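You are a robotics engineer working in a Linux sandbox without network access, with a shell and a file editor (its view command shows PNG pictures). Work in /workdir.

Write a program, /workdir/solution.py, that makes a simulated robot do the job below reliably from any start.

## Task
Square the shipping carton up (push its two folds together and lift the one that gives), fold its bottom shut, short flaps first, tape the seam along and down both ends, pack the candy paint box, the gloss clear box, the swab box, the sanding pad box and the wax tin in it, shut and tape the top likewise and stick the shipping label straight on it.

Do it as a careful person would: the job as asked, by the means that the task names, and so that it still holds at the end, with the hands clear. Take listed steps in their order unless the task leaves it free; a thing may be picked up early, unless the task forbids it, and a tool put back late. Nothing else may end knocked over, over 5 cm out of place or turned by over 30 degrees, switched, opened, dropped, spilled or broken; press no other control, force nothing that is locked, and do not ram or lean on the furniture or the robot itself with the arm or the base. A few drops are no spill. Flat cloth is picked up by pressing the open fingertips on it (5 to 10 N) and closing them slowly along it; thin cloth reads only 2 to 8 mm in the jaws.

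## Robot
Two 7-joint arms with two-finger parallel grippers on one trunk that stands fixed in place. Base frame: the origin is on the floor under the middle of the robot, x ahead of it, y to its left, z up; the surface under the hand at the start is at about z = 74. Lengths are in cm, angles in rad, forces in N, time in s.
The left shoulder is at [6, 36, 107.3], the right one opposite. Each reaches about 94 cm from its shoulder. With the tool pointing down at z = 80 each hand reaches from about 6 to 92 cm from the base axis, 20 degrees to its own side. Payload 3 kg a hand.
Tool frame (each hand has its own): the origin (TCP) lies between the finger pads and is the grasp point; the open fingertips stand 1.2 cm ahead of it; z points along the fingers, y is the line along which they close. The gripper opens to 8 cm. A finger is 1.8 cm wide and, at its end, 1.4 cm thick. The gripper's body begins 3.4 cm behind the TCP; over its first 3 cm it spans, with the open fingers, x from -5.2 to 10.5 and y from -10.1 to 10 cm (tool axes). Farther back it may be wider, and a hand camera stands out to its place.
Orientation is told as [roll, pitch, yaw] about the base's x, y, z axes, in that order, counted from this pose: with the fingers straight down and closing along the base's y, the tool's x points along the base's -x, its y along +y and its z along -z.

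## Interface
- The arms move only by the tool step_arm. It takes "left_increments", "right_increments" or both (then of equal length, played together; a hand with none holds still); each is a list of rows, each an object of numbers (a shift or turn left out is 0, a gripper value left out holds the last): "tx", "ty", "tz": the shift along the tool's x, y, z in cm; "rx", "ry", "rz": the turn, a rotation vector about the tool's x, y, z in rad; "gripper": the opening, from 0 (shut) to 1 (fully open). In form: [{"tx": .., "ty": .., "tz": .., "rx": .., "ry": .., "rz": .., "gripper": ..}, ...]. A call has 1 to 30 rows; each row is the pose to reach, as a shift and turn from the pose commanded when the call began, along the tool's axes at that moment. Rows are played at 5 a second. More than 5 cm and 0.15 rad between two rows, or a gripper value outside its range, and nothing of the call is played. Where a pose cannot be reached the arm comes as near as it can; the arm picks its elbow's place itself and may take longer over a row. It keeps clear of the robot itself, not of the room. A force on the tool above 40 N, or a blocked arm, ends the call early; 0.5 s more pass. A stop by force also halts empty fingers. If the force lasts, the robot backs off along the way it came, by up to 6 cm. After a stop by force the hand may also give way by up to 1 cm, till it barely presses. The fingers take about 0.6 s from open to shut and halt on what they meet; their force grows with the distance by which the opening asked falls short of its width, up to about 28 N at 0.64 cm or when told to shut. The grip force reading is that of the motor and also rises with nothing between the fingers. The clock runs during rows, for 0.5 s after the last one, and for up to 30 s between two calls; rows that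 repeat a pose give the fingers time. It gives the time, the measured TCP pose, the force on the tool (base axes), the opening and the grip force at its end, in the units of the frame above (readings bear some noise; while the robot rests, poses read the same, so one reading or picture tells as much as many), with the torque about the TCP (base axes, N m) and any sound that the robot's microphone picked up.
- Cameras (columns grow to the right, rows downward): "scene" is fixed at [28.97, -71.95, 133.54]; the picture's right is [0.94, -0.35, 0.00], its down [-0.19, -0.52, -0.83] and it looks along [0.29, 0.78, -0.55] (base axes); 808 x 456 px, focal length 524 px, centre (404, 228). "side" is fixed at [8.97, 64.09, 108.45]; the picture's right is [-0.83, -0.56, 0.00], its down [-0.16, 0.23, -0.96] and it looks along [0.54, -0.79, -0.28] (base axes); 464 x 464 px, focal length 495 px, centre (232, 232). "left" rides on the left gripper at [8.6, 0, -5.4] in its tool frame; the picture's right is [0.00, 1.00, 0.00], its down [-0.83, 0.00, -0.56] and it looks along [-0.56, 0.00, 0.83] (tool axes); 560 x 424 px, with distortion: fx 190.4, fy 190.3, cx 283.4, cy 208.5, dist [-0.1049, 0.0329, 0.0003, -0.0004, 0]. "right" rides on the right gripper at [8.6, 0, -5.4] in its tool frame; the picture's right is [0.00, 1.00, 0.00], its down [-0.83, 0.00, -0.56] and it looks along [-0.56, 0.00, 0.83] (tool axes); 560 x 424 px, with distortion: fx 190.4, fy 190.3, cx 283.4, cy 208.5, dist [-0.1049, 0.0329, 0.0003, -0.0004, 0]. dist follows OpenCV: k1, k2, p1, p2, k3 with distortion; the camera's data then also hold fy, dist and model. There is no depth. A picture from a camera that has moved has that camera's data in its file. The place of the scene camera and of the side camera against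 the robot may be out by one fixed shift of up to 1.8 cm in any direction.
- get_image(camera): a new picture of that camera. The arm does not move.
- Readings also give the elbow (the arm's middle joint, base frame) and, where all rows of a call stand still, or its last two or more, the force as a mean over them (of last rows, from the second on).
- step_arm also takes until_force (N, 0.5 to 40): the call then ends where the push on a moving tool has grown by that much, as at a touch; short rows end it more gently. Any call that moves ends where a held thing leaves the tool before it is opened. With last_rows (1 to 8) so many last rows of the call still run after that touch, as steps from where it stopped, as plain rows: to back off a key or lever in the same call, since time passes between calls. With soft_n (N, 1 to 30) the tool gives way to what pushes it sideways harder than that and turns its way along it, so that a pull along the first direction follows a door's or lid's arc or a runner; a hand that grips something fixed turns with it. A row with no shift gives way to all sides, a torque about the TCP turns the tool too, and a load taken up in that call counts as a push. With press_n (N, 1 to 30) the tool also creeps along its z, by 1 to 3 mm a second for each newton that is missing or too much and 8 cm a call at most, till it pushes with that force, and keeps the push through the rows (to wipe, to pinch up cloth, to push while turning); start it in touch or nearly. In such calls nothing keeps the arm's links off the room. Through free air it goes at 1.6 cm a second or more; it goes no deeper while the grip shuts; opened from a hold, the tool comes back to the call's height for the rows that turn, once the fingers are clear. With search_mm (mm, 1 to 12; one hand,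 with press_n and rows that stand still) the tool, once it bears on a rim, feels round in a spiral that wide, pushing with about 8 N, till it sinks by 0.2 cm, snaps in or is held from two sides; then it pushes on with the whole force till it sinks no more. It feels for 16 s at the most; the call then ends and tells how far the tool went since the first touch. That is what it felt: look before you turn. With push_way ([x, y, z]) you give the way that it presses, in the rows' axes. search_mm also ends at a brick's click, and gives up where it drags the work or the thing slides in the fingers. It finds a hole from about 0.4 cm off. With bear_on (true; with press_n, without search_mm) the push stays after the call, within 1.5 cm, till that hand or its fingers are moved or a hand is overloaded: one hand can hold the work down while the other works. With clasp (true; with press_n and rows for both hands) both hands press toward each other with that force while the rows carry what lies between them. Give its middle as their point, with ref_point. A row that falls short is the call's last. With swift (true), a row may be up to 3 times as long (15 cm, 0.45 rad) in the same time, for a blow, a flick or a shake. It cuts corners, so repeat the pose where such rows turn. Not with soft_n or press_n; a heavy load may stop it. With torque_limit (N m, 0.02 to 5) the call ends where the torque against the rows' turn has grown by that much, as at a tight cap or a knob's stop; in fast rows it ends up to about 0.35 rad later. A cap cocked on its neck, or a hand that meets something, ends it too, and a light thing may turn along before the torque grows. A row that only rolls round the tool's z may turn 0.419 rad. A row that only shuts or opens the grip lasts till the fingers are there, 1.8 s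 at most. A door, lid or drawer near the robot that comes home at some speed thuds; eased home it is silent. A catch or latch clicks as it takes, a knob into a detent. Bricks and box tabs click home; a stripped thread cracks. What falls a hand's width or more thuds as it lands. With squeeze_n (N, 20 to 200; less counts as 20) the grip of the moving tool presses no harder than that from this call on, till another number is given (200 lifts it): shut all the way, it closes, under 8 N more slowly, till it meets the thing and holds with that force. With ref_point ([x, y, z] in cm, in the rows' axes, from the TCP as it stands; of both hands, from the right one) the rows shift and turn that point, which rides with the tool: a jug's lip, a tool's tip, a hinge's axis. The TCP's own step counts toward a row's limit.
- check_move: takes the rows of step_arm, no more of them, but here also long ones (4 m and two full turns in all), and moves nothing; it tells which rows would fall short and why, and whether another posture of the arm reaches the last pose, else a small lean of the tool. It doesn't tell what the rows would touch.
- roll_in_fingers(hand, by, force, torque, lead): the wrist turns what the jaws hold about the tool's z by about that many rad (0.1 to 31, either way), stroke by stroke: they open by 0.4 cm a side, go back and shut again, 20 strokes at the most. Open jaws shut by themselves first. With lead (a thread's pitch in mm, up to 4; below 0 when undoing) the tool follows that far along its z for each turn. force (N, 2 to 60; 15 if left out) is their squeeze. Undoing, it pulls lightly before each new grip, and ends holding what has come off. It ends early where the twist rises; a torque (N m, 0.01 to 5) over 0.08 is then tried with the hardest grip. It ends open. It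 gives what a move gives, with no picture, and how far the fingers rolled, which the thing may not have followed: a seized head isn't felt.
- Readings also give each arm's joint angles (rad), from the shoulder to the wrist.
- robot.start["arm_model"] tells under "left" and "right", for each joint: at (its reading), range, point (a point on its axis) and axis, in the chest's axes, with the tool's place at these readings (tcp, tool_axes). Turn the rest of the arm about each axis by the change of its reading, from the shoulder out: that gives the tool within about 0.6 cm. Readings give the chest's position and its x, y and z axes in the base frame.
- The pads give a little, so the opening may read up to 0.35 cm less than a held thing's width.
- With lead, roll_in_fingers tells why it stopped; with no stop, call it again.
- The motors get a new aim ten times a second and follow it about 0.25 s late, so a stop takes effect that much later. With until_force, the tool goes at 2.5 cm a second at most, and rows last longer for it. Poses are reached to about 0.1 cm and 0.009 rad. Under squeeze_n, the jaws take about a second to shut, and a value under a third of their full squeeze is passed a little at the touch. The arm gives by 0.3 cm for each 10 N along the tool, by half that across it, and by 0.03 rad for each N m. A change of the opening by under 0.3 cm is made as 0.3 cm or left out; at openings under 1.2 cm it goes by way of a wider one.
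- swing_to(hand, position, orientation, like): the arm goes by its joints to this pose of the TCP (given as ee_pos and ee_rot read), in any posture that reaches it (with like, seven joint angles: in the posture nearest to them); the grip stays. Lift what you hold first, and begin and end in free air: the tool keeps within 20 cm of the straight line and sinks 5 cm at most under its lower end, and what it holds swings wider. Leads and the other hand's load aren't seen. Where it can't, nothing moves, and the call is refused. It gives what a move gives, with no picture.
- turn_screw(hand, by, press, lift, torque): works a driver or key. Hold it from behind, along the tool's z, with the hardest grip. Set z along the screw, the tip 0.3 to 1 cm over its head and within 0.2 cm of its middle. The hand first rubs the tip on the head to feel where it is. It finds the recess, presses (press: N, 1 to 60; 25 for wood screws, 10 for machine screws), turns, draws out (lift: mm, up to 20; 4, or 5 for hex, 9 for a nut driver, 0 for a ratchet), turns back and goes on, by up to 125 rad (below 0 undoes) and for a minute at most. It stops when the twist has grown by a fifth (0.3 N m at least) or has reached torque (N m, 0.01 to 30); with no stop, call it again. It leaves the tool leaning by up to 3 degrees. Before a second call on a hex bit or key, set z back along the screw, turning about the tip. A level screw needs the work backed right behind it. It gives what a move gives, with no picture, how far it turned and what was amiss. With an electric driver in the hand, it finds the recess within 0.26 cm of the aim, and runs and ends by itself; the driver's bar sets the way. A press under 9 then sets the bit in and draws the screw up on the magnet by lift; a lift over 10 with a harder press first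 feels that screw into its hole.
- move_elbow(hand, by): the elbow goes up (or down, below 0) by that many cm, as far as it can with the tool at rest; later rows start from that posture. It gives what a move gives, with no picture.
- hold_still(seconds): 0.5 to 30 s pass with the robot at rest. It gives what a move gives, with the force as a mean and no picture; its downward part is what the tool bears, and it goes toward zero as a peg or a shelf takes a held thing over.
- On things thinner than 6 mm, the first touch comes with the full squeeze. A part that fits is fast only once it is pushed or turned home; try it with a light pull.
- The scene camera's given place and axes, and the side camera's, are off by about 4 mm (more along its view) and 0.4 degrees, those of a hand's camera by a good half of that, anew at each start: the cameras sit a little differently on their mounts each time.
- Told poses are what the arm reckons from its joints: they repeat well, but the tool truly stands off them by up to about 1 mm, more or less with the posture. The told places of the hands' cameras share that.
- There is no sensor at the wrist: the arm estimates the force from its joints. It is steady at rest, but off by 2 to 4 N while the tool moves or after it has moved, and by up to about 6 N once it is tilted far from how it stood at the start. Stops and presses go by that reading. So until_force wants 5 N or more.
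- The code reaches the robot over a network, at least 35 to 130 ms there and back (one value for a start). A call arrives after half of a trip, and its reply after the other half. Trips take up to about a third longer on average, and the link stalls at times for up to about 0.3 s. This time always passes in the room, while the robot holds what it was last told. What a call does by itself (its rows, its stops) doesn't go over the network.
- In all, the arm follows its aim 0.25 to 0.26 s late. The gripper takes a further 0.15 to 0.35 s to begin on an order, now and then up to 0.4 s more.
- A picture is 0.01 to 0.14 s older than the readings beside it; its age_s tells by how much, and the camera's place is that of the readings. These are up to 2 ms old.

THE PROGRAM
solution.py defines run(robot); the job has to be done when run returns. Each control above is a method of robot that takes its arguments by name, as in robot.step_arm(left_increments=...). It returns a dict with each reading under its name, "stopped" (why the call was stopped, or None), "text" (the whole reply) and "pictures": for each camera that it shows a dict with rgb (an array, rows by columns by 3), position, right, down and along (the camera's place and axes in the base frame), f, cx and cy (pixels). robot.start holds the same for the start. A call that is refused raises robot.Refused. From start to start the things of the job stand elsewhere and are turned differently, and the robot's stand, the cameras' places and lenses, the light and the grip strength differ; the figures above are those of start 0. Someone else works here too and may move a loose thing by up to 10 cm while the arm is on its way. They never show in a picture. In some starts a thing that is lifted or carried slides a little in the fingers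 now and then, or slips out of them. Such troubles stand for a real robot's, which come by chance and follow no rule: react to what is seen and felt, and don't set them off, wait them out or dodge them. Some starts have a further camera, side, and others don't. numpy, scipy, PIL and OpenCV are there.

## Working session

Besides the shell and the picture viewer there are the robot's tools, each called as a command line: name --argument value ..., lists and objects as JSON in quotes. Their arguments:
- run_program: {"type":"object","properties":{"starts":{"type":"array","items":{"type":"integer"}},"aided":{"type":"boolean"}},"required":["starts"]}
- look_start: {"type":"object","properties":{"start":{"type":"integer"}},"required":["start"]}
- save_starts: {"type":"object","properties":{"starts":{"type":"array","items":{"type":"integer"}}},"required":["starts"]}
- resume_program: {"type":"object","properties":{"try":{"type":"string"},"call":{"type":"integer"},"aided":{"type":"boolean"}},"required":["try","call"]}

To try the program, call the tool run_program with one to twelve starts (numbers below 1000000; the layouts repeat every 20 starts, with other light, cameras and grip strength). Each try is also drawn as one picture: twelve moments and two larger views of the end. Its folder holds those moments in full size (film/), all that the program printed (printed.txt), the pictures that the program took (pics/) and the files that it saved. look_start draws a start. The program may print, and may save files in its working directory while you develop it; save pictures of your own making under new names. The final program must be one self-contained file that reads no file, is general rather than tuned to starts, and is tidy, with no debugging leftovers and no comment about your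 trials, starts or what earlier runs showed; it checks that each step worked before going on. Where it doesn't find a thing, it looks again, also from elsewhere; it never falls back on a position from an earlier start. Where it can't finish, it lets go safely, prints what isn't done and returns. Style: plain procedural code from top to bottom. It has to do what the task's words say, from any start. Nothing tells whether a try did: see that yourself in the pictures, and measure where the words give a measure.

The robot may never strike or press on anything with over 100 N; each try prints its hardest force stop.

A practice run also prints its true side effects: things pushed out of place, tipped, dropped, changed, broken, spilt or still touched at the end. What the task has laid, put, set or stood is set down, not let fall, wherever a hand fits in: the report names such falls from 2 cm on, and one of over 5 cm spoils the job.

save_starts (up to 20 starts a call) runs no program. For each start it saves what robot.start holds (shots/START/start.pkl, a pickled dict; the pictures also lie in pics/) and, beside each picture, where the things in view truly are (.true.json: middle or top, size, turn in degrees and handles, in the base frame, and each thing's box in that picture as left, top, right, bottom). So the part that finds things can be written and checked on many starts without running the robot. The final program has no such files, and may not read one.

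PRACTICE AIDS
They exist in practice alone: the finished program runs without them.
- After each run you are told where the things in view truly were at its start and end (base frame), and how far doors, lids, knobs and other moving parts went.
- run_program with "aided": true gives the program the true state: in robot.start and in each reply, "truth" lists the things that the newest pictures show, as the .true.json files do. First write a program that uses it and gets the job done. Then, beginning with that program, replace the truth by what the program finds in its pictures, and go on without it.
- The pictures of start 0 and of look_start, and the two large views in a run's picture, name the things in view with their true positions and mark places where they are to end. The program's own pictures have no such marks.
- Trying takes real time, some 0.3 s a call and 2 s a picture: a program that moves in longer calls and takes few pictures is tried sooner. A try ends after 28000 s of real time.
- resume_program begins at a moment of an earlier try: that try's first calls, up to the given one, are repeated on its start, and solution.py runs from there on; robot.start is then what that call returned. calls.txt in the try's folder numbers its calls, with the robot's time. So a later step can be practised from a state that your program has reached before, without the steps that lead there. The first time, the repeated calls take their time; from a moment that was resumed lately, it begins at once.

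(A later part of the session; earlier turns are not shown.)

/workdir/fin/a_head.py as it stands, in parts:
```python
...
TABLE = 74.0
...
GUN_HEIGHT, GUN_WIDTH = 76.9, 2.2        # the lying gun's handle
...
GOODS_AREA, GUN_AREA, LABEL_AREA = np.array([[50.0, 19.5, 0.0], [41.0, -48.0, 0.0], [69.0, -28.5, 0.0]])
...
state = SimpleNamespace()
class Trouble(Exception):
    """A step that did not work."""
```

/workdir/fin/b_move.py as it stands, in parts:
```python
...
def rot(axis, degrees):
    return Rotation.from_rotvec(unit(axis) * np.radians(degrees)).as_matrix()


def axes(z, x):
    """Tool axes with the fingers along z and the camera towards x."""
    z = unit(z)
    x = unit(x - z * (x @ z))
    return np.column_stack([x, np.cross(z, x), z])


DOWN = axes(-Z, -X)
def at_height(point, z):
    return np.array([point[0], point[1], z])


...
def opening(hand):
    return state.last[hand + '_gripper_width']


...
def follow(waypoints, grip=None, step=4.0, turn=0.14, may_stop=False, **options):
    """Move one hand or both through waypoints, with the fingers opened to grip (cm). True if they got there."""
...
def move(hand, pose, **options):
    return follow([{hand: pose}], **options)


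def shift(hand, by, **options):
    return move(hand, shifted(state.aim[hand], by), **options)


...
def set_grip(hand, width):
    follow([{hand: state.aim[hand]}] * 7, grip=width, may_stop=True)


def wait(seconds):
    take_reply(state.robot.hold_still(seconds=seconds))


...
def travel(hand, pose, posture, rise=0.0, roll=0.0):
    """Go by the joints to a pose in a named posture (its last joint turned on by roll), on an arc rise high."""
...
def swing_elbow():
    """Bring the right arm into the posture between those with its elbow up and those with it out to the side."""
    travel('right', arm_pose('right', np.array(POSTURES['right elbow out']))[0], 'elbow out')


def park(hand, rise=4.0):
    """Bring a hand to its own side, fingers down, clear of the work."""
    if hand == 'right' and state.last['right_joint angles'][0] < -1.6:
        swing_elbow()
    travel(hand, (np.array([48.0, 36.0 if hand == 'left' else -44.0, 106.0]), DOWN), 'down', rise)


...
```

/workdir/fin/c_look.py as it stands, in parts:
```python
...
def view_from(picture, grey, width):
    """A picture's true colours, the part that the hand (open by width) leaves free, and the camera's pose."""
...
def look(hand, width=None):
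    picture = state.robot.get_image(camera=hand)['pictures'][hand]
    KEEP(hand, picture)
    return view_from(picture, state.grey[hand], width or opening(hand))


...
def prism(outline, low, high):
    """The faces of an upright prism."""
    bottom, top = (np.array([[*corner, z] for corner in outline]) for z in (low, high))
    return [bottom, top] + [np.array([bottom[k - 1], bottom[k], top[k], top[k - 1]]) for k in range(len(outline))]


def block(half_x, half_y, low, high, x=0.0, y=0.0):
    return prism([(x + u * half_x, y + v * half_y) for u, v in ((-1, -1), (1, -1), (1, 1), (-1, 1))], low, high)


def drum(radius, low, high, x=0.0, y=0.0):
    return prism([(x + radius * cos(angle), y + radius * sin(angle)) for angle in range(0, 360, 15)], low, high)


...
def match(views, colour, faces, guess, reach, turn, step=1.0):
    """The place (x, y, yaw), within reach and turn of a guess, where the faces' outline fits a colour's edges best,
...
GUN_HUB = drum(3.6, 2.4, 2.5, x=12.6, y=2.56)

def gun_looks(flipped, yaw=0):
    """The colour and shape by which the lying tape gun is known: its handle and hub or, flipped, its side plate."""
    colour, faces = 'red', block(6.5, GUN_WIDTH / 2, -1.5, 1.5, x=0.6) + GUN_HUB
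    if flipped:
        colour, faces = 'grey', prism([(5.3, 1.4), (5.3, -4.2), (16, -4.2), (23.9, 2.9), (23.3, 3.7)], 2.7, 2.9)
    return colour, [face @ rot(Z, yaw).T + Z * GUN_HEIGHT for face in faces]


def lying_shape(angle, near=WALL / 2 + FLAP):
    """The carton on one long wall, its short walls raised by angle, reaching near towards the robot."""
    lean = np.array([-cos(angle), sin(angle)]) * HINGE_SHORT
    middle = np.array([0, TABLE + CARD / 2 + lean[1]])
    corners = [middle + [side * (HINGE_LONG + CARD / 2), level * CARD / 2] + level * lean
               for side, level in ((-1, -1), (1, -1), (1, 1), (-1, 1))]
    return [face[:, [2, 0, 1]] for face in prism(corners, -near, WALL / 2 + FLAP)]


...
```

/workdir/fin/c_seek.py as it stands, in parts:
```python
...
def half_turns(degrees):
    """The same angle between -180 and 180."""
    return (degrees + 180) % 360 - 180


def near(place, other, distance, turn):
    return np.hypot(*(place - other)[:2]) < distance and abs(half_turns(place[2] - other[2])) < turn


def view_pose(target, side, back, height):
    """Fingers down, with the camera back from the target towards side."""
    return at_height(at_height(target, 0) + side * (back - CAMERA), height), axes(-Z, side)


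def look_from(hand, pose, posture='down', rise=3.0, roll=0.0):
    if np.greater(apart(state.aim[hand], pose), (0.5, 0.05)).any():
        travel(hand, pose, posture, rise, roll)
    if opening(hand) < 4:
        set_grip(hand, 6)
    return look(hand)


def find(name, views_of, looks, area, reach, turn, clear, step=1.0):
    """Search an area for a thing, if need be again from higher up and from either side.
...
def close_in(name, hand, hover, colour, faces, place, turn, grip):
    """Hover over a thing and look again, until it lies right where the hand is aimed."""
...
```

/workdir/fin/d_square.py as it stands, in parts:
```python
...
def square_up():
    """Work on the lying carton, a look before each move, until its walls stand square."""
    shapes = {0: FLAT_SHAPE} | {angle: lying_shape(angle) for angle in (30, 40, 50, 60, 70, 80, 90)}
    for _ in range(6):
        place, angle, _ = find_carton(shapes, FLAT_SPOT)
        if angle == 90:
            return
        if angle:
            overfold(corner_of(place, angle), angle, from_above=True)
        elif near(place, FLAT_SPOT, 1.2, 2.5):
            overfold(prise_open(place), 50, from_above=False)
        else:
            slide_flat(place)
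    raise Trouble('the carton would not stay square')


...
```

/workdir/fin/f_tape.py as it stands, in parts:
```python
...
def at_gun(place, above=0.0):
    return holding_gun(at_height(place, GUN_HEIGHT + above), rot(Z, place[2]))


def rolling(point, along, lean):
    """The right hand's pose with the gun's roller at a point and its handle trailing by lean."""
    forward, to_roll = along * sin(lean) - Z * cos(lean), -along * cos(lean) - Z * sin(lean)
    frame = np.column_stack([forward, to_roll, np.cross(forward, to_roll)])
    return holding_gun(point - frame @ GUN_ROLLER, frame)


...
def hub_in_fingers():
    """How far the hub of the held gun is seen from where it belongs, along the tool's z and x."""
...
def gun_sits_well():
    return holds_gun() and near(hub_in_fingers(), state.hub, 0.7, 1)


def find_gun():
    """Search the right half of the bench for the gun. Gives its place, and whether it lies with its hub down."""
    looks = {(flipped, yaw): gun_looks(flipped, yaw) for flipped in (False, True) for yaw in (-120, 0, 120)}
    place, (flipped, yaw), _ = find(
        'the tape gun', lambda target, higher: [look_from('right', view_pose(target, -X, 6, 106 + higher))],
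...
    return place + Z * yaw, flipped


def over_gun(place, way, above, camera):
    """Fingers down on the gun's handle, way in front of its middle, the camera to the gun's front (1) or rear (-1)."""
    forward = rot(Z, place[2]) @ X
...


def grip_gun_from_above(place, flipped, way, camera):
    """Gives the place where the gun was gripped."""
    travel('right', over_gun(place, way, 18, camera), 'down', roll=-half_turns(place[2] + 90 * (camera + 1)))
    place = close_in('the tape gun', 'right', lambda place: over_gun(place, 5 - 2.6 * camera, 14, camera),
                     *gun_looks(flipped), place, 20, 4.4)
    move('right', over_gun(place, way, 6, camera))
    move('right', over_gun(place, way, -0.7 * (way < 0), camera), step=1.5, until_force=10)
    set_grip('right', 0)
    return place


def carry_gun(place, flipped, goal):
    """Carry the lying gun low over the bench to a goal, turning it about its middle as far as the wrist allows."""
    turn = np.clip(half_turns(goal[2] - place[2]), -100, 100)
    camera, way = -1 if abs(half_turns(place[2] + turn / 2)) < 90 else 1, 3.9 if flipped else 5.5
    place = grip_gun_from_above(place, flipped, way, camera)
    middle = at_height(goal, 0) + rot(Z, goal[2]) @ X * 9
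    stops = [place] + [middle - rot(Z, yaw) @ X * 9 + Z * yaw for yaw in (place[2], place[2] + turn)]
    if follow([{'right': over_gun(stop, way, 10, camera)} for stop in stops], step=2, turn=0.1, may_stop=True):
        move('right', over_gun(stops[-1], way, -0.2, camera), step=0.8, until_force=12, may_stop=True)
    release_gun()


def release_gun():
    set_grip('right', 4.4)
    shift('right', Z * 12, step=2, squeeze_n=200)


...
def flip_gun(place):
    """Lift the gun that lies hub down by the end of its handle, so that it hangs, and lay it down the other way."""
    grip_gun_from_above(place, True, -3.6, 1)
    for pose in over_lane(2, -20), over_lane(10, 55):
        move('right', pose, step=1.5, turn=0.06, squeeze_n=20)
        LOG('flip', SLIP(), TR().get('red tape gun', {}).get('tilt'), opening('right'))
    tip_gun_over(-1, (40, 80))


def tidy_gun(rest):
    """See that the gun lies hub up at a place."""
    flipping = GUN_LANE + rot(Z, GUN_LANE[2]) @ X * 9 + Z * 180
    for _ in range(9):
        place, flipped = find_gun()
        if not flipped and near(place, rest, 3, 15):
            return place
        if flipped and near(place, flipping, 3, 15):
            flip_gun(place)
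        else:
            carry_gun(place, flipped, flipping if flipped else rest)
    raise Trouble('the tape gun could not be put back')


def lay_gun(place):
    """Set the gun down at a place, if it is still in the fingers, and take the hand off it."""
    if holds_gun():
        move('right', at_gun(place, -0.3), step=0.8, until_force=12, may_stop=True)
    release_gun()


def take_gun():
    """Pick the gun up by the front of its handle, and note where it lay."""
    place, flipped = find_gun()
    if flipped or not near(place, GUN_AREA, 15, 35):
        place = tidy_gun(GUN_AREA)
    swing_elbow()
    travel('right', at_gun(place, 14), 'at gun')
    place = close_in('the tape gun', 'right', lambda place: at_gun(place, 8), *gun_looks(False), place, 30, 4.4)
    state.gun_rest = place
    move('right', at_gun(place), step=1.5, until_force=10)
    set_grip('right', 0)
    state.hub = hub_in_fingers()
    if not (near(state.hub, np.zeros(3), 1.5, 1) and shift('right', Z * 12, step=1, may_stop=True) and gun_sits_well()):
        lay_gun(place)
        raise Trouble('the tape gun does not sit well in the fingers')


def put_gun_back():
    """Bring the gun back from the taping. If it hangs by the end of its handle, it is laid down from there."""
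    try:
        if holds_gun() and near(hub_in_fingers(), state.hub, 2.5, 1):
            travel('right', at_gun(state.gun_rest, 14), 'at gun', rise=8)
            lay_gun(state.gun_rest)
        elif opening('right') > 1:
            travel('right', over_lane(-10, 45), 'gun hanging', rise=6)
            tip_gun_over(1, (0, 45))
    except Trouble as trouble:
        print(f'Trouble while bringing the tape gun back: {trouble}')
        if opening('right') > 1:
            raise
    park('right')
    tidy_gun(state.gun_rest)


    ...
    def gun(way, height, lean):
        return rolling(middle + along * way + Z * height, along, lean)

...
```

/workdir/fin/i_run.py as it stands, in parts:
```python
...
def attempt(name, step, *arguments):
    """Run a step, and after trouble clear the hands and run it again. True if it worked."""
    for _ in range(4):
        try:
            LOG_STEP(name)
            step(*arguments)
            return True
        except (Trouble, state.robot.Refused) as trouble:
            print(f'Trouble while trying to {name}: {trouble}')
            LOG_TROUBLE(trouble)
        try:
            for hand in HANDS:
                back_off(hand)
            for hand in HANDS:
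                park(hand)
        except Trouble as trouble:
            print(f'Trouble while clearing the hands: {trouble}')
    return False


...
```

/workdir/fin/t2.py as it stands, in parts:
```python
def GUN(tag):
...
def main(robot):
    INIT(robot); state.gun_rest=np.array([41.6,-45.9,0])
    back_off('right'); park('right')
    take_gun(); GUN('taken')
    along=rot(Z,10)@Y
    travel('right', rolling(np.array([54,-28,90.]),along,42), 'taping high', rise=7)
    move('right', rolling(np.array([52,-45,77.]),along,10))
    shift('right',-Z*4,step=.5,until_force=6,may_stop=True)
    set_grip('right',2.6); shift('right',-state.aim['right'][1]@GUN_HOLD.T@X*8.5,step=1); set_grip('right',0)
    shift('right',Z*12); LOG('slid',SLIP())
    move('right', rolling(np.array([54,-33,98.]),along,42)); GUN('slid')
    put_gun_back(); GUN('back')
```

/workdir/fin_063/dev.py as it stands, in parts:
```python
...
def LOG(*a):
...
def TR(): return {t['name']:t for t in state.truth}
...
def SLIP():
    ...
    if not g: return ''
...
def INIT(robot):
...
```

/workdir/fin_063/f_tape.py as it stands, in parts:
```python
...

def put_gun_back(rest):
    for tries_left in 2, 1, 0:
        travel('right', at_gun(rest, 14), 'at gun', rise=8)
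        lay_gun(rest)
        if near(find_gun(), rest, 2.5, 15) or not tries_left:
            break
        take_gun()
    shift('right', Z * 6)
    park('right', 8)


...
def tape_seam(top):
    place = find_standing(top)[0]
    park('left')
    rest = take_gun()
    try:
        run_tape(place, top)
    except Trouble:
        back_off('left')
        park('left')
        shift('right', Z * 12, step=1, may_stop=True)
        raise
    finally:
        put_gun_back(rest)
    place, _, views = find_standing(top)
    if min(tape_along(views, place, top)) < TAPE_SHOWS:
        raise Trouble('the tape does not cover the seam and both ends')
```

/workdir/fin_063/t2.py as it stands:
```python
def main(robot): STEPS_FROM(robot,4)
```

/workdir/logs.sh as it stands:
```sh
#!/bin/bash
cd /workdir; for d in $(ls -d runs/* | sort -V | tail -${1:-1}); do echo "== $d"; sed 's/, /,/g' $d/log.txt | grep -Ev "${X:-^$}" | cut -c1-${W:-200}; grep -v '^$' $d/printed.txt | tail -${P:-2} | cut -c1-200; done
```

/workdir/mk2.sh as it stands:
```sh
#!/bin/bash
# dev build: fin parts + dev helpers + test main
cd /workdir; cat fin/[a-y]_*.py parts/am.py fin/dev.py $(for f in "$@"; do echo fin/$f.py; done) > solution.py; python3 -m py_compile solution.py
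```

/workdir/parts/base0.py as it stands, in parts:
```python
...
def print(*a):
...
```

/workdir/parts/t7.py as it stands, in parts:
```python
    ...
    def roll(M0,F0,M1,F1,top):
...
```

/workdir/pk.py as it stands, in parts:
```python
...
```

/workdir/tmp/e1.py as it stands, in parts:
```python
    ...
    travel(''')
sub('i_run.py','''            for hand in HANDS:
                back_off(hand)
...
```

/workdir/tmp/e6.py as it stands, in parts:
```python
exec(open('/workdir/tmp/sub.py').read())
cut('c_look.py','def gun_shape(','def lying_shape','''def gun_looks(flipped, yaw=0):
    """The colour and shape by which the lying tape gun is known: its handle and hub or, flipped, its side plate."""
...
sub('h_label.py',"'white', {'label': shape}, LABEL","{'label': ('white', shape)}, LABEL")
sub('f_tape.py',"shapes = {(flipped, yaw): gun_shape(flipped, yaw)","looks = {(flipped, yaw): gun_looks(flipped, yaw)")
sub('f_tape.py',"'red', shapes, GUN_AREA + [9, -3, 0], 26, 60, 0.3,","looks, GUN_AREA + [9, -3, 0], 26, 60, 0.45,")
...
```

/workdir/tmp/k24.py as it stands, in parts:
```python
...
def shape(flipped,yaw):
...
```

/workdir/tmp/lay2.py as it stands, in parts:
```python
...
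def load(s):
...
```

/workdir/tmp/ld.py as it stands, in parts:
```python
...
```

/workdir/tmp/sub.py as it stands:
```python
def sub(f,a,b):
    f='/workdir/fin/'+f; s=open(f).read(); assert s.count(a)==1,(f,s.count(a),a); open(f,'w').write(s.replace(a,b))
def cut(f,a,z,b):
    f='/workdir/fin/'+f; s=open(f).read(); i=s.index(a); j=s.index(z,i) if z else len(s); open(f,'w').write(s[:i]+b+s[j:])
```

resume_program --try "064_start1" --call 473 --aided true

```text
start 1: the program ran to its end; ended at 1090 s after 67 calls; force stops 0; side effects: none; picture: runs/065_start1/film.png
truly, at the start (base frame, cm): shipping carton middle [43.8, -8.6, 74.2], turned -90.0 degrees; candy paint box middle [42.9, 25.0, 76.7], turned -1.0 degrees; shipping carton inside top [39.4, -8.6, 82.8], turned -90.0 degrees; gloss clear box middle [58.9, 24.6, 76.7], turned -1.0 degrees; swab box middle [41.1, 15.0, 75.9], turned -1.0 degrees; sanding pad box middle [52.4, 14.7, 76.3], turned -1.0 degrees; wax tin middle [62.8, 14.5, 76.1], turned -91.0 degrees; shipping label middle [71.4, -27.0, 81.5], turned -104.0 degrees; goods board middle [51.7, 19.2, 74.4], turned -91.0 degrees; shipping carton back top flap middle [53.2, -25.6, 75.2], turned to 0.0 degrees (shut 90.0, open 0.0); shipping carton back wall middle [43.8, -25.6, 75.2], turned to 178.0 degrees (shut 90.0, open 0.0); label feeder middle [74.0, -27.7, 77.7], turned -104.0 degrees; shipping carton front top flap middle [53.2, -8.6, 74.2], turned to 0.0 degrees (shut 90.0, open 0.0); shipping carton left top flap middle [52.8, -5.1, 74.9], turned to 0.0 degrees (shut 90.0, open 0.0); red tape gun middle [50.5, -44.4, 76.9], turned -1.0 degrees; shipping carton left wall middle [43.8, -5.1, 74.9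], turned to 2.0 degrees (shut 90.0, open 0.0)
truly, at the end (base frame, cm): shipping carton middle [43.0, -11.4, 87.6], turned -80.0 degrees; candy paint box middle [42.9, 25.0, 76.7], turned -1.0 degrees; shipping carton inside top [51.5, -9.9, 92.1], turned -80.0 degrees; gloss clear box middle [58.9, 24.6, 76.7], turned -1.0 degrees; swab box middle [41.1, 15.0, 75.9], turned -1.0 degrees; sanding pad box middle [52.4, 14.7, 76.3], turned -1.0 degrees; wax tin middle [62.8, 14.5, 76.1], turned -91.0 degrees; shipping label middle [71.4, -27.0, 81.5], turned -104.0 degrees; red tape gun middle [50.8, -49.5, 76.9], turned 12.0 degrees; shipping carton right wall middle [53.7, -21.9, 87.6], turned to 89.4 degrees (shut 90.0, open 0.0); shipping carton right bottom flap middle [52.9, -17.7, 92.3], turned to 90.0 degrees (shut 90.0, open 0.0); shipping carton right top flap middle [53.7, -21.9, 78.7], turned to -0.0 degrees (shut 90.0, open 0.0); goods board middle [51.7, 19.2, 74.4], turned -91.0 degrees; shipping carton front bottom flap middle [47.2, -10.6, 92.7], turned to 90.2 degrees (shut 90.0, open 0.0); shipping carton left wall middle [49.4, 2.1, 87.6], turned to 89.4 degrees (shut 90.0, open 0.0); polishing cloth middle [68.8, -67.4, 75.7], its own corners [[69.6, -68.3, 74.1], [74.1, -58.9, 74.1], [71.4, -60.2, 77.4], [61.4, -80.6, 74.1]], 26% lying open
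truly, parts that move: shipping carton back top flap turns from 90 (shut) to 0 (open) degrees: 0 at the start, 0 to 1.8 on the way, 1.8 at the end; shipping carton back wall turns from 90 (shut) to 0 (open) degrees: 178 at the start, 90.6 to 178 on the way, 90.6 at the end; shipping carton front top flap turns from 90 (shut) to 0 (open) degrees: 0 at the start, 0 to 0.1 on the way, 0.1 at the end; shipping carton left top flap turns from 90 (shut) to 0 (open) degrees: 0 at the start, 0 to 0 on the way, 0 at the end; shipping carton left wall turns from 90 (shut) to 0 (open) degrees: 2 at the start, 2 to 89.4 on the way, 89.4 at the end; shipping carton left bottom flap turns from 90 (shut) to 0 (open) degrees: 90 at the start, 90 to 90 on the way, 90 at the end; shipping carton front bottom flap turns from 90 (shut) to 0 (open) degrees: 90.2 at the start, 90.2 to 90.2 on the way, 90.2 at the end; shipping carton back bottom flap turns from 90 (shut) to 0 (open) degrees: 90.3 at the start, 90.3 to 90.3 on the way, 90.3 at the end
```

```bash
cd /workdir; W=200 ./logs.sh 1 | head -60
```

```text
== runs/065_start1
 v1 the tape gun (True,-120) [44.1,-49.5,64.0] q .20 .24 .20 .68 .68 .31 err [0.0,0.2,-61.0]
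 v2 the tape gun (True,0) [44.2,-49.5,-56.0] q .19 .24 .20 .68 .68 .31 err [0.1,0.2,-1.0]
 v3 the tape gun near [44.3,-49.8,-55.6] q .66 err [0.2,-0.1,-0.6]
 v4 the tape gun (True,-120) [55.6,-50.8,-15.4] q .13 .17 .09 .65 .31 .22 err [-0.1,-0.2,-60.4]
 v5 the tape gun near [55.6,-51.2,-136.4] q .68 err [-0.1,-0.6,-1.4]
flip [1.1,-3.4,-10.8] 110 2.21
flip [7.7,-3.4,-4.3] 76 2.18
!! stopped in row 13 (right hand): the force on the tool changed by as much as was asked; the commanded pose now lies on the row's line,as far along as the tool got []
touch [56.14,-50.03,101.52] L[-0.1,-1.2,1.0] R[1.9,-2.1,-5.2]
laid [38.87,-67.21,77.77] L[-0.4,-2.8,1.4] R[1.5,-1.7,-2.4] 2.21
 v6 the tape gun (False,0) [42.3,-64.8,47.7] q .47 .71 .41 .06 .17 .17 err [0.1,0.2,0.7]
 v7 the tape gun near [42.2,-65.0,47.3] q .85 err [0.0,0.0,0.3]
 v8 the tape gun (False,0) [41.0,-48.1,0.2] q .41 .73 .41 .06 .18 .18 err [-0.0,-0.1,0.2]
 v9 the tape gun near [41.4,-48.1,0.2] q .87 err [0.4,-0.1,0.2]
hub [-0.06,0.03] 1.0 2.21 [-0.5,0.0,0.1]
!! stopped in row 12 (right hand): the held thing left the tool; the commanded pose is now the measured one []
EXC take_gun:raise Trouble('the tape gun does not sit well in t < main:take_gun(); GUN('taken') < run:try: main(robot) Trouble('the tape gun does not sit well in the fingers')
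    1090.3 left [47.96,35.99,105.99] [0.02,-0.38,-0.02,2.5,-0.0,1.02,0.0] w5.96 right [46.39,-48.05,100.83] [-2.49,0.86,1.96,2.8,-1.23,0.52,-2.66] w4.42 L[0.2,-1.3,0.6] R[1.5,-1.7,-2.8] 
Traceback (most recent call last):
  File "solution.py",line 1390,in run
    try: main(robot)
         ~~~~^^^^^^^
  File "solution.py",line 1401,in main
    take_gun(); GUN('taken')
    ~~~~~~~~^^
  File "solution.py",line 1021,in take_gun
    raise Trouble('the tape gun does not sit well in the fingers')
<run_path>.Trouble: the tape gun does not sit well in the fingers
## end 1090.3
```

```bash
cd /workdir && cat > tmp/e7.py <<'E'
exec(open('/workdir/tmp/sub.py').read())
cut('f_tape.py','def take_gun():','def put_gun_back','''def reach_for_gun():
    """Hover over the gun, with the elbow out to the side. Gives the gun's place."""
    place, flipped = find_gun()
    if flipped or not near(place, GUN_AREA, 15, 35):
        place = tidy_gun(GUN_AREA)
    swing_elbow()
    travel('right', at_gun(place, 14), 'at gun')
    return close_in('the tape gun', 'right', lambda place: at_gun(place, 8), *gun_looks(False), place, 30, 4.4)


def lift_gun(place):
    """Pick the gun up by the front of its handle. True if it sits well in the fingers."""
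    if not move('right', at_gun(place), step=1.5, until_force=10, may_stop=True):
        return False
    set_grip('right', 0)
    state.hub = hub_in_fingers()
    return near(state.hub, np.zeros(3), 1.5, 1) and shift('right', Z * 12, step=1.5, may_stop=True) and gun_sits_well()


def take_gun():
    """Gives the place where the gun lay."""
    rest = place = reach_for_gun()
    for _ in range(4):
        if lift_gun(place):
            return rest
        lay_gun(place)
        park('right')
        place = reach_for_gun()
    raise Trouble('the tape gun could not be held')


''')
s=open('fin/f_tape.py').read().replace('state.gun_rest','rest').replace('def put_gun_back():','def put_gun_back(rest):').replace('        put_gun_back()','        put_gun_back(rest)').replace('    take_gun()\n','    rest = take_gun()\n'); open('fin/f_tape.py','w').write(s)
sub('i_run.py',"for _ in range(4):","for _ in range(6):")
E
python3 tmp/e7.py; sed -i 's/    take_gun(); GUN/    rest=take_gun(); GUN/; s/put_gun_back()/put_gun_back(rest)/' fin/t2.py; ./mk2.sh t2; tail -1 runs/065_start1/calls.txt
```

```text
540 1090.3 s step_arm
```

resume_program --try "065_start1" --call 540 --aided true

```text
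start 1: the program ran to its end; ended at 1185 s after 58 calls; force stops 0; side effects: none; picture: runs/066_start1/film.png
truly, at the start (base frame, cm): shipping carton middle [43.8, -8.6, 74.2], turned -90.0 degrees; candy paint box middle [42.9, 25.0, 76.7], turned -1.0 degrees; shipping carton inside top [39.4, -8.6, 82.8], turned -90.0 degrees; gloss clear box middle [58.9, 24.6, 76.7], turned -1.0 degrees; swab box middle [41.1, 15.0, 75.9], turned -1.0 degrees; sanding pad box middle [52.4, 14.7, 76.3], turned -1.0 degrees; wax tin middle [62.8, 14.5, 76.1], turned -91.0 degrees; shipping label middle [71.4, -27.0, 81.5], turned -104.0 degrees; goods board middle [51.7, 19.2, 74.4], turned -91.0 degrees; shipping carton back top flap middle [53.2, -25.6, 75.2], turned to 0.0 degrees (shut 90.0, open 0.0); shipping carton back wall middle [43.8, -25.6, 75.2], turned to 178.0 degrees (shut 90.0, open 0.0); label feeder middle [74.0, -27.7, 77.7], turned -104.0 degrees; shipping carton front top flap middle [53.2, -8.6, 74.2], turned to 0.0 degrees (shut 90.0, open 0.0); shipping carton left top flap middle [52.8, -5.1, 74.9], turned to 0.0 degrees (shut 90.0, open 0.0); red tape gun middle [50.5, -44.4, 76.9], turned -1.0 degrees; shipping carton left wall middle [43.8, -5.1, 74.9], turned to 2.0 degrees (shut 90.0, open 0.0)
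truly, at the end (base frame, cm): shipping carton middle [43.0, -11.4, 87.6], turned -80.0 degrees; candy paint box middle [42.9, 25.0, 76.7], turned -1.0 degrees; shipping carton inside top [51.5, -9.9, 92.1], turned -80.0 degrees; gloss clear box middle [58.9, 24.6, 76.7], turned -1.0 degrees; swab box middle [41.1, 15.0, 75.9], turned -1.0 degrees; sanding pad box middle [52.4, 14.7, 76.3], turned -1.0 degrees; wax tin middle [62.8, 14.5, 76.1], turned -91.0 degrees; shipping label middle [71.4, -27.0, 81.5], turned -104.0 degrees; red tape gun middle [54.4, -55.7, 78.9], turned 99.0 degrees; goods board middle [51.7, 19.2, 74.4], turned -91.0 degrees; shipping carton left wall middle [49.4, 2.1, 87.6], turned to 89.4 degrees (shut 90.0, open 0.0); polishing cloth middle [68.8, -67.4, 75.7], its own corners [[69.6, -68.3, 74.1], [74.1, -58.9, 74.1], [71.4, -60.2, 77.4], [61.4, -80.6, 74.1]], 26% lying open; shipping carton left bottom flap middle [50.1, -2.2, 92.3], turned to 90.0 degrees (shut 90.0, open 0.0); shipping carton right wall middle [53.7, -21.9, 87.6], turned to 89.4 degrees (shut 90.0, open 0.0); shipping carton left top flap middle [49.4, 2.1, 78.7], turned to 0.0 degrees (shut 90.0, open 0.0); shipping carton right bottom flap middle [52.9, -17.7, 92.3], turned to 90.0 degrees (shut 90.0, open 0.0)
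truly, parts that move: shipping carton back top flap turns from 90 (shut) to 0 (open) degrees: 0 at the start, 0 to 0 on the way, 0 at the end; shipping carton back wall turns from 90 (shut) to 0 (open) degrees: 178 at the start, 178 to 178 on the way, 178 at the end; shipping carton front top flap turns from 90 (shut) to 0 (open) degrees: 0 at the start, 0 to 0.1 on the way, 0.1 at the end; shipping carton left top flap turns from 90 (shut) to 0 (open) degrees: 0 at the start, 0 to 0 on the way, 0 at the end; shipping carton left wall turns from 90 (shut) to 0 (open) degrees: 2 at the start, 2 to 89.4 on the way, 89.4 at the end; shipping carton right wall turns from 90 (shut) to 0 (open) degrees: 89.4 at the start, 89.4 to 89.4 on the way, 89.4 at the end; shipping carton right top flap turns from 90 (shut) to 0 (open) degrees: -0 at the start, -0 to -0 on the way, -0 at the end; shipping carton right bottom flap turns from 90 (shut) to 0 (open) degrees: 90 at the start, 90 to 90 on the way, 90 at the end
```

```bash
cd /workdir; W=200 ./logs.sh 1 | head -60
```

```text
== runs/066_start1
 v1 the tape gun (False,0) [39.7,-41.4,-29.2] q .43 .69 .42 .07 .17 .22 err [0.1,-0.2,-0.2]
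!! refused right 1 [-2.26,0.69,1.85,2.86,-1.81,0.66,-1.52]
!! refused right 0.9 [-2.25,0.67,1.84,2.84,-1.75,0.63,-1.5]
 v2 the tape gun near [40.0,-41.5,-28.8] q .85 err [0.4,-0.3,0.2]
hub [0.0,0.06] 1.0 2.21 [-0.5,0.0,0.0]
hub [0.0,0.03] 1.0 2.18 [-0.4,-0.0,0.0]
gun taken 1129.6 ([48.7,-44.3,88.9],-29.0,1) 
!! stopped in row 6 (right hand): the force on the tool changed by as much as was asked; the commanded pose now lies on the row's line,as far along as the tool got []
slid [28.4,7.4,-0.7]
gun slid 1152.2 ([54.4,-55.7,78.9],99.0,90) 
 v7 the tape gun (True,120) [64.0,-40.1,-48.6] q .21 .14 .18 .11 .17 .21 err [8.1,24.8,32.4]
 v8 the tape gun (True,120) [65.0,-40.1,-44.4] q .17 .13 .16 .11 .13 .20 err [9.1,24.8,36.6]
 v9 the tape gun (True,0) [60.2,-28.7,-10.0] q .17 .12 .12 .12 .22 .17 err [4.3,36.2,71.0]
 v10 the tape gun (False,120) [55.7,-65.2,-31.5] q .18 .14 .21 .16 .21 .20 err [-0.2,-0.3,49.5]
EXC find:raise Trouble(name + ' was not found') < find_gun:place,(flipped,yaw),_ = find( < tidy_gun:place,flipped = find_gun() < put_gun_back:tidy_gun(rest) Trouble('the tape gun was not found')
    1184.5 left [47.99,35.99,105.99] [0.02,-0.38,-0.02,2.5,-0.0,1.02,0.0] w5.96 right [52.55,-58.01,110.99] [-0.13,-0.13,-0.3,2.11,-0.04,1.16,-0.41] w6.02 L[-0.5,-1.9,-1.3] R[2.1,-0.6,-1.0] 
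~~~~~~~^^
  File "solution.py",line 917,in find_gun
    place,(flipped,yaw),_ = find(
                               ~~~~^
        'the tape gun',lambda target,higher: [look_from('right',view_pose(target,-X,6,106 + higher))],
        ^^^^^^^^^^^^^^^^^^^^^^^^^^^^^^^^^^^^^^^^^^^^^^^^^^^^^^^^^^^^^^^^^^^^^^^^^^^^^^^^^^^^^^^^^^^^^^^^^^^^
        looks,GUN_AREA + [9,-3,0],26,60,0.45,step=1.5)
        ^^^^^^^^^^^^^^^^^^^^^^^^^^^^^^^^^^^^^^^^^^^^^^^^^^^^^
  File "solution.py",line 519,in find
    raise Trouble(name + ' was not found')
<run_path>.Trouble: the tape gun was not found
## end 1184.5
```

```bash
cd /workdir && ./pk.py 60 0 500 330 1.5 066_start1:7 066_start1:10; python3 - <<'E'
import pickle,glob,cv2,numpy as np
d=pickle.load(open(glob.glob('/workdir/runs/066_start1/v010*')[0],'rb')); print([t for t in d['truth'] if 'gun' in t['name']])
a=cv2.imread('/workdir/tmp/o.png'); b=cv2.imread(sorted(glob.glob('/workdir/runs/066_start1/film/*'))[-1])[60:260,20:320]; b=cv2.resize(b,None,fx=2,fy=2)
c=np.zeros((400,a.shape[1],3),np.uint8); c[:,:600]=b; cv2.imwrite('/workdir/tmp/o.png',np.vstack([a,c]))
E
```

```text
[{'name': 'red tape gun', 'centre': [54.4, -55.7, 78.9], 'size': [30.7, 12.5, 5.8], 'yaw': 99.0, 'tilt': 90, 'foot_top_z': [67.6, 90.3], 'handles': [[55.9, -64.9, 77.2]]}]
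```

View /workdir/tmp/o.png

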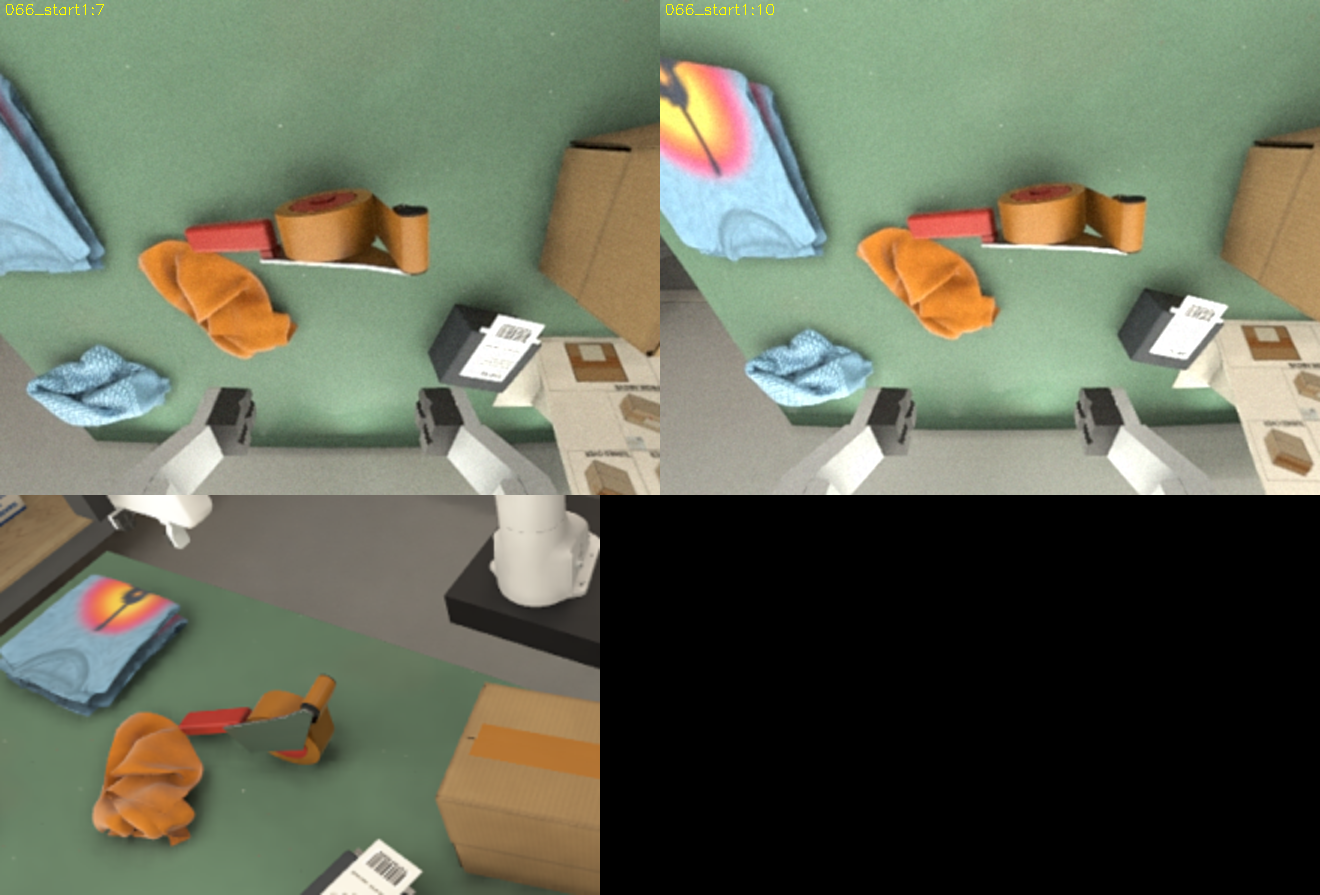

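```bash
cd /workdir && cat > tmp/e8.py <<'E'
exec(open('/workdir/tmp/sub.py').read())
cut('c_look.py','def gun_looks(','def lying_shape','''def gun_looks(attitude, yaw=0):
    """The colour and shape by which the tape gun is known on the bench: handle and hub, side plate, or handle and roll."""
    handle = block(6.5, GUN_WIDTH / 2, -1.5, 1.5, x=0.6)
    if attitude == 'hub up':
        colour, faces = 'red', handle + GUN_HUB
    elif attitude == 'hub down':
        colour, faces = 'grey', prism([(5.3, 1.4), (5.3, -4.2), (16, -4.2), (23.9, 2.9), (23.3, 3.7)], 2.7, 2.9)
    else:
        standing = rot(Y, -21) @ rot(X, -90)
        colour, faces = 'card', [face @ standing.T for face in handle + drum(5.3, -2.5, 2.5, x=12.6, y=2.56)]
    return colour, [face @ rot(Z, yaw).T + Z * GUN_HEIGHT for face in faces]


''')
cut('f_tape.py','def find_gun():','def release_gun','''def find_gun():
    """Search the right half of the bench for the gun. Gives its place and its attitude."""
    looks = {(attitude, yaw): gun_looks(attitude, yaw)
             for attitude in ('hub up', 'hub down', 'on edge') for yaw in (-120, 0, 120)}
    place, (attitude, yaw), _ = find(
        'the tape gun', lambda target, higher: [look_from('right', view_pose(target, -X, 6, 106 + higher))],
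        looks, GUN_AREA + [9, -3, 0], 26, 60, 0.45, step=1.5)
    return place + Z * yaw, attitude


def over_gun(place, way, above, camera):
    """Fingers down on the gun's handle, way in front of its middle, the camera to the gun's front (1) or rear (-1)."""
    forward = rot(Z, place[2]) @ X
    return at_height(place, GUN_HEIGHT + 0.5 + above) + forward * way, axes(-Z, camera * forward)


def grip_gun_from_above(place, attitude, way, camera):
    """Gives the place where the gun was gripped."""
    def hover(place):
        return over_gun(place, 5 - 2.6 * camera, 14, camera)

    travel('right', hover(place), 'down', roll=-half_turns(place[2] + 90 * (camera + 1)))
    place = close_in('the tape gun', 'right', hover, *gun_looks(attitude), place, 20, 4.4)
    move('right', over_gun(place, way, 6, camera))
    move('right', over_gun(place, way, -0.7 * (way < 0), camera), step=1.5, until_force=10)
    set_grip('right', 0)
    return place


def carry_gun(place, attitude, goal):
    """Carry the lying gun low over the bench to a goal, turning it about its middle as far as the wrist allows."""
    turn = np.clip(half_turns(goal[2] - place[2]), -100, 100)
    camera, way = -1 if abs(half_turns(place[2] + turn / 2)) < 90 else 1, 5.5 if attitude == 'hub up' else 3.9
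    place = grip_gun_from_above(place, attitude, way, camera)
    middle = at_height(goal, 0) + rot(Z, goal[2]) @ X * 9
    stops = [place] + [middle - rot(Z, yaw) @ X * 9 + Z * yaw for yaw in (place[2], place[2] + turn)]
    if follow([{'right': over_gun(stop, way, 10, camera)} for stop in stops], step=2, turn=0.1, may_stop=True):
        move('right', over_gun(stops[-1], way, -0.2, camera), step=0.8, until_force=12, may_stop=True)
    release_gun()


def ease_gun_over(place):
    """Push the gun that stands on the edge of its roll over on to its side plate."""
    yaw = np.clip(half_turns(place[2]), -165, 135)
    poses = [(at_height(place, TABLE + z) + rot(Z, place[2]) @ [10, aside, 0], rot(Z, yaw) @ DOWN)
             for aside, z in ((6, 24), (6, 8.7), (-3, 8.7), (-3, 24))]
    travel('right', poses[0], 'down', roll=-yaw)
    set_grip('right', 0)
    follow([{'right': pose} for pose in poses[1:3]], step=1, until_force=10, may_stop=True)
    move('right', poses[3], grip=4.4)


''')
sub('f_tape.py',"grip_gun_from_above(place, True, -3.6, 1)","grip_gun_from_above(place, 'hub down', -3.6, 1)")
cut('f_tape.py','''        place, flipped = find_gun()
        if not flipped and''','''    raise Trouble('the tape gun could not be put back''','''        place, attitude = find_gun()
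        if attitude == 'on edge':
            ease_gun_over(place)
        elif attitude == 'hub down' and near(place, flipping, 3, 15):
            flip_gun(place)
        elif attitude == 'hub down':
            carry_gun(place, attitude, flipping)
        elif near(place, rest, 3, 15):
            return place
        else:
            carry_gun(place, attitude, rest)
''')
sub('f_tape.py',"""    place, flipped = find_gun()
    if flipped or not""","""    place, attitude = find_gun()
    if attitude != 'hub up' or not""")
sub('f_tape.py',"gun_looks(False)","gun_looks('hub up')")
sub('f_tape.py',"for _ in range(9):","for _ in range(10):")
E
python3 tmp/e8.py; cat > tmp/k24.py <<'E'
exec(open('/workdir/tmp/ld.py').read())
import time
def LOG_MATCH(*a): pass
shapes = {(a, yaw): gun_looks(a, yaw) for a in ('hub up', 'hub down', 'on edge') for yaw in (-120, 0, 120)}
for r,n in (('063_start1',55),*[('064_start1',k) for k in (1,3,7,12,17)],('066_start1',1),('066_start1',7),('066_start1',10)):
    d=pickle.load(open(glob.glob(f'runs/{r}/v{n:03d}*')[0],'rb')); v=view_from(d['pic'],d['grey'],d['width']); t=time.time()
    fits={k:match([v],*f,GUN_AREA+[9,-3,0],26,60,1.5) for k,f in shapes.items()}; b=max(fits,key=lambda k:fits[k][1])
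    print(n,b,fits[b][0]+Z*b[1],np.reshape([q for _,q in fits.values()],(3,3)).max(axis=1),round(time.time()-t,1),[(t['handles'],t['yaw']) for t in d['truth'] if 'gun' in t['name']])
E
python3 tmp/k24.py
```

```text
55 ('hub down', 120) [ 63.5 -65.3 150.9] [0.22 0.74 0.24] 5.8 [([[63.6, -65.4, 76.9]], 151.0)]
1 ('hub up', 0) [ 42.17 -52.41  16.49] [0.73 0.17 0.26] 4.9 [([[42.2, -52.4, 76.9]], 16.0)]
3 ('hub up', 0) [ 41.75 -46.08   0.16] [0.72 0.14 0.25] 5.4 [([[41.8, -46.0, 76.9]], 0.0)]
7 ('hub up', -120) [ 50.19 -48.47 -99.1 ] [0.71 0.16 0.27] 4.9 [([[50.5, -48.1, 76.9]], -99.0)]
12 ('hub down', 0) [ 41.05 -63.84  43.95] [0.17 0.64 0.2 ] 5.5 [([[41.5, -64.3, 76.1]], 45.0)]
17 ('hub down', 0) [ 44.09 -49.45 -55.78] [0.22 0.58 0.19] 4.7 [([[44.0, -49.5, 76.1]], -55.0)]
1 ('hub up', 0) [ 39.73 -41.44 -29.22] [0.69 0.22 0.24] 5.7 [([[39.6, -41.2, 76.9]], -29.0)]
7 ('on edge', 120) [ 55.53 -64.69  99.25] [0.21 0.21 0.41] 4.9 [([[55.9, -64.9, 77.2]], 99.0)]
10 ('on edge', 120) [ 55.48 -64.78  99.25] [0.21 0.21 0.39] 6.0 [([[55.9, -64.9, 77.2]], 99.0)]
```

```bash
cd /workdir && python3 - <<'E'
exec(open('/workdir/tmp/sub.py').read())
sub('f_tape.py',"26, 60, 0.45, step=1.5)","26, 60, 0.33, step=1.5)")
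E
cat > fin/t2.py <<'E'
def GUN(tag):
    look('right'); g=TR().get('red tape gun'); LOG('gun',tag,state.last['time_s'],g and (g['centre'],g['yaw'],g['tilt']),state.heard); state.heard=''
def main(robot):
    INIT(robot)
    rest=take_gun(); GUN('taken')
    along=rot(Z,10)@Y
    travel('right', rolling(np.array([54,-28,90.]),along,42), 'taping high', rise=7)
    move('right', rolling(np.array([52,-45,83.5]),along,-6))
    a=state.aim['right']; state.robot.step_arm(right_increments=[{'gripper':2.5/8}]*2+[{'gripper':0}]*5); wait(.5)
    shift('right',Z*10); look('right'); LOG('slid',SLIP(),opening('right'))
    move('right', rolling(np.array([54,-33,98.]),along,42)); GUN('slid')
    put_gun_back(rest); GUN('back')
E
./mk2.sh t2; tail -1 runs/066_start1/calls.txt
```

```text
596 1184.6 s get_image
```

resume_program --try "066_start1" --call 598 --aided true

```text
refused: call: 1 to 596 in that try
```

```bash
cd /workdir; W=200 ./logs.sh 1 | head -40
```

```text
== runs/066_start1
 v1 the tape gun (False,0) [39.7,-41.4,-29.2] q .43 .69 .42 .07 .17 .22 err [0.1,-0.2,-0.2]
!! refused right 1 [-2.26,0.69,1.85,2.86,-1.81,0.66,-1.52]
!! refused right 0.9 [-2.25,0.67,1.84,2.84,-1.75,0.63,-1.5]
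 v2 the tape gun near [40.0,-41.5,-28.8] q .85 err [0.4,-0.3,0.2]
hub [0.0,0.06] 1.0 2.21 [-0.5,0.0,0.0]
hub [0.0,0.03] 1.0 2.18 [-0.4,-0.0,0.0]
gun taken 1129.6 ([48.7,-44.3,88.9],-29.0,1) 
!! stopped in row 6 (right hand): the force on the tool changed by as much as was asked; the commanded pose now lies on the row's line,as far along as the tool got []
slid [28.4,7.4,-0.7]
gun slid 1152.2 ([54.4,-55.7,78.9],99.0,90) 
 v7 the tape gun (True,120) [64.0,-40.1,-48.6] q .21 .14 .18 .11 .17 .21 err [8.1,24.8,32.4]
 v8 the tape gun (True,120) [65.0,-40.1,-44.4] q .17 .13 .16 .11 .13 .20 err [9.1,24.8,36.6]
 v9 the tape gun (True,0) [60.2,-28.7,-10.0] q .17 .12 .12 .12 .22 .17 err [4.3,36.2,71.0]
 v10 the tape gun (False,120) [55.7,-65.2,-31.5] q .18 .14 .21 .16 .21 .20 err [-0.2,-0.3,49.5]
EXC find:raise Trouble(name + ' was not found') < find_gun:place,(flipped,yaw),_ = find( < tidy_gun:place,flipped = find_gun() < put_gun_back:tidy_gun(rest) Trouble('the tape gun was not found')
    1184.5 left [47.99,35.99,105.99] [0.02,-0.38,-0.02,2.5,-0.0,1.02,0.0] w5.96 right [52.55,-58.01,110.99] [-0.13,-0.13,-0.3,2.11,-0.04,1.16,-0.41] w6.02 L[-0.5,-1.9,-1.3] R[2.1,-0.6,-1.0] 
~~~~~~~^^
  File "solution.py",line 917,in find_gun
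    place,(flipped,yaw),_ = find(
                               ~~~~^
        'the tape gun',lambda target,higher: [look_from('right',view_pose(target,-X,6,106 + higher))],
        ^^^^^^^^^^^^^^^^^^^^^^^^^^^^^^^^^^^^^^^^^^^^^^^^^^^^^^^^^^^^^^^^^^^^^^^^^^^^^^^^^^^^^^^^^^^^^^^^^^^^
        looks,GUN_AREA + [9,-3,0],26,60,0.45,step=1.5)
        ^^^^^^^^^^^^^^^^^^^^^^^^^^^^^^^^^^^^^^^^^^^^^^^^^^^^^
  File "solution.py",line 519,in find
    raise Trouble(name + ' was not found')
<run_path>.Trouble: the tape gun was not found
## end 1184.5
```

resume_program --try "066_start1" --call 596 --aided true

```text
start 1: the program ran to its end; ended at 1315 s after 44 calls; force stops 0; side effects: none; picture: runs/067_start1/film.png
truly, at the start (base frame, cm): shipping carton middle [43.8, -8.6, 74.2], turned -90.0 degrees; candy paint box middle [42.9, 25.0, 76.7], turned -1.0 degrees; shipping carton inside top [39.4, -8.6, 82.8], turned -90.0 degrees; gloss clear box middle [58.9, 24.6, 76.7], turned -1.0 degrees; swab box middle [41.1, 15.0, 75.9], turned -1.0 degrees; sanding pad box middle [52.4, 14.7, 76.3], turned -1.0 degrees; wax tin middle [62.8, 14.5, 76.1], turned -91.0 degrees; shipping label middle [71.4, -27.0, 81.5], turned -104.0 degrees; goods board middle [51.7, 19.2, 74.4], turned -91.0 degrees; shipping carton back top flap middle [53.2, -25.6, 75.2], turned to 0.0 degrees (shut 90.0, open 0.0); shipping carton back wall middle [43.8, -25.6, 75.2], turned to 178.0 degrees (shut 90.0, open 0.0); label feeder middle [74.0, -27.7, 77.7], turned -104.0 degrees; shipping carton front top flap middle [53.2, -8.6, 74.2], turned to 0.0 degrees (shut 90.0, open 0.0); shipping carton left top flap middle [52.8, -5.1, 74.9], turned to 0.0 degrees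 (shut 90.0, open 0.0); red tape gun middle [50.5, -44.4, 76.9], turned -1.0 degrees; shipping carton left wall middle [43.8, -5.1, 74.9], turned to 2.0 degrees (shut 90.0, open 0.0)
truly, at the end (base frame, cm): shipping carton middle [43.0, -11.4, 87.6], turned -80.0 degrees; candy paint box middle [42.9, 25.0, 76.7], turned -1.0 degrees; shipping carton inside top [51.5, -9.9, 92.1], turned -80.0 degrees; gloss clear box middle [58.9, 24.6, 76.7], turned -1.0 degrees; swab box middle [41.1, 15.0, 75.9], turned -1.0 degrees; sanding pad box middle [52.4, 14.7, 76.3], turned -1.0 degrees; wax tin middle [62.8, 14.5, 76.1], turned -91.0 degrees; shipping label middle [71.4, -27.0, 81.5], turned -104.0 degrees; red tape gun middle [64.2, -69.0, 79.0], turned 88.0 degrees; goods board middle [51.7, 19.2, 74.4], turned -91.0 degrees; shipping carton left wall middle [49.4, 2.1, 87.6], turned to 89.4 degrees (shut 90.0, open 0.0); shipping carton left bottom flap middle [50.1, -2.2, 92.3], turned to 90.0 degrees (shut 90.0, open 0.0); polishing cloth middle [70.5, -67.4, 75.5], its own corners [[70.7, -68.0, 74.1], [74.1, -58.9, 74.1], [73.7, -60.7, 77.4], [61.3, -79.7, 74.1]], 23% lying open; shipping carton right wall middle [53.7, -21.9, 87.6], turned to 89.4 degrees (shut 90.0, open 0.0); shipping carton left top flap middle [49.4, 2.1, 78.7], turned to 0.0 degrees (shut 90.0, open 0.0); shipping carton right bottom flap middle [52.9, -17.7, 92.3], turned to 90.0 degrees (shut 90.0, open 0.0)
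truly, parts that move: shipping carton back top flap turns from 90 (shut) to 0 (open) degrees: 0 at the start, 0 to 0 on the way, 0 at the end; shipping carton back wall turns from 90 (shut) to 0 (open) degrees: 178 at the start, 178 to 178 on the way, 178 at the end; shipping carton front top flap turns from 90 (shut) to 0 (open) degrees: 0 at the start, 0 to 0.1 on the way, 0.1 at the end; shipping carton left top flap turns from 90 (shut) to 0 (open) degrees: 0 at the start, 0 to 0 on the way, 0 at the end; shipping carton left wall turns from 90 (shut) to 0 (open) degrees: 2 at the start, 2 to 89.4 on the way, 89.4 at the end; shipping carton right wall turns from 90 (shut) to 0 (open) degrees: 89.4 at the start, 89.4 to 89.4 on the way, 89.4 at the end; shipping carton right bottom flap turns from 90 (shut) to 0 (open) degrees: 90 at the start, 90 to 90 on the way, 90 at the end; shipping carton right top flap turns from 90 (shut) to 0 (open) degrees: -0 at the start, -0 to -0 on the way, -0 at the end
```

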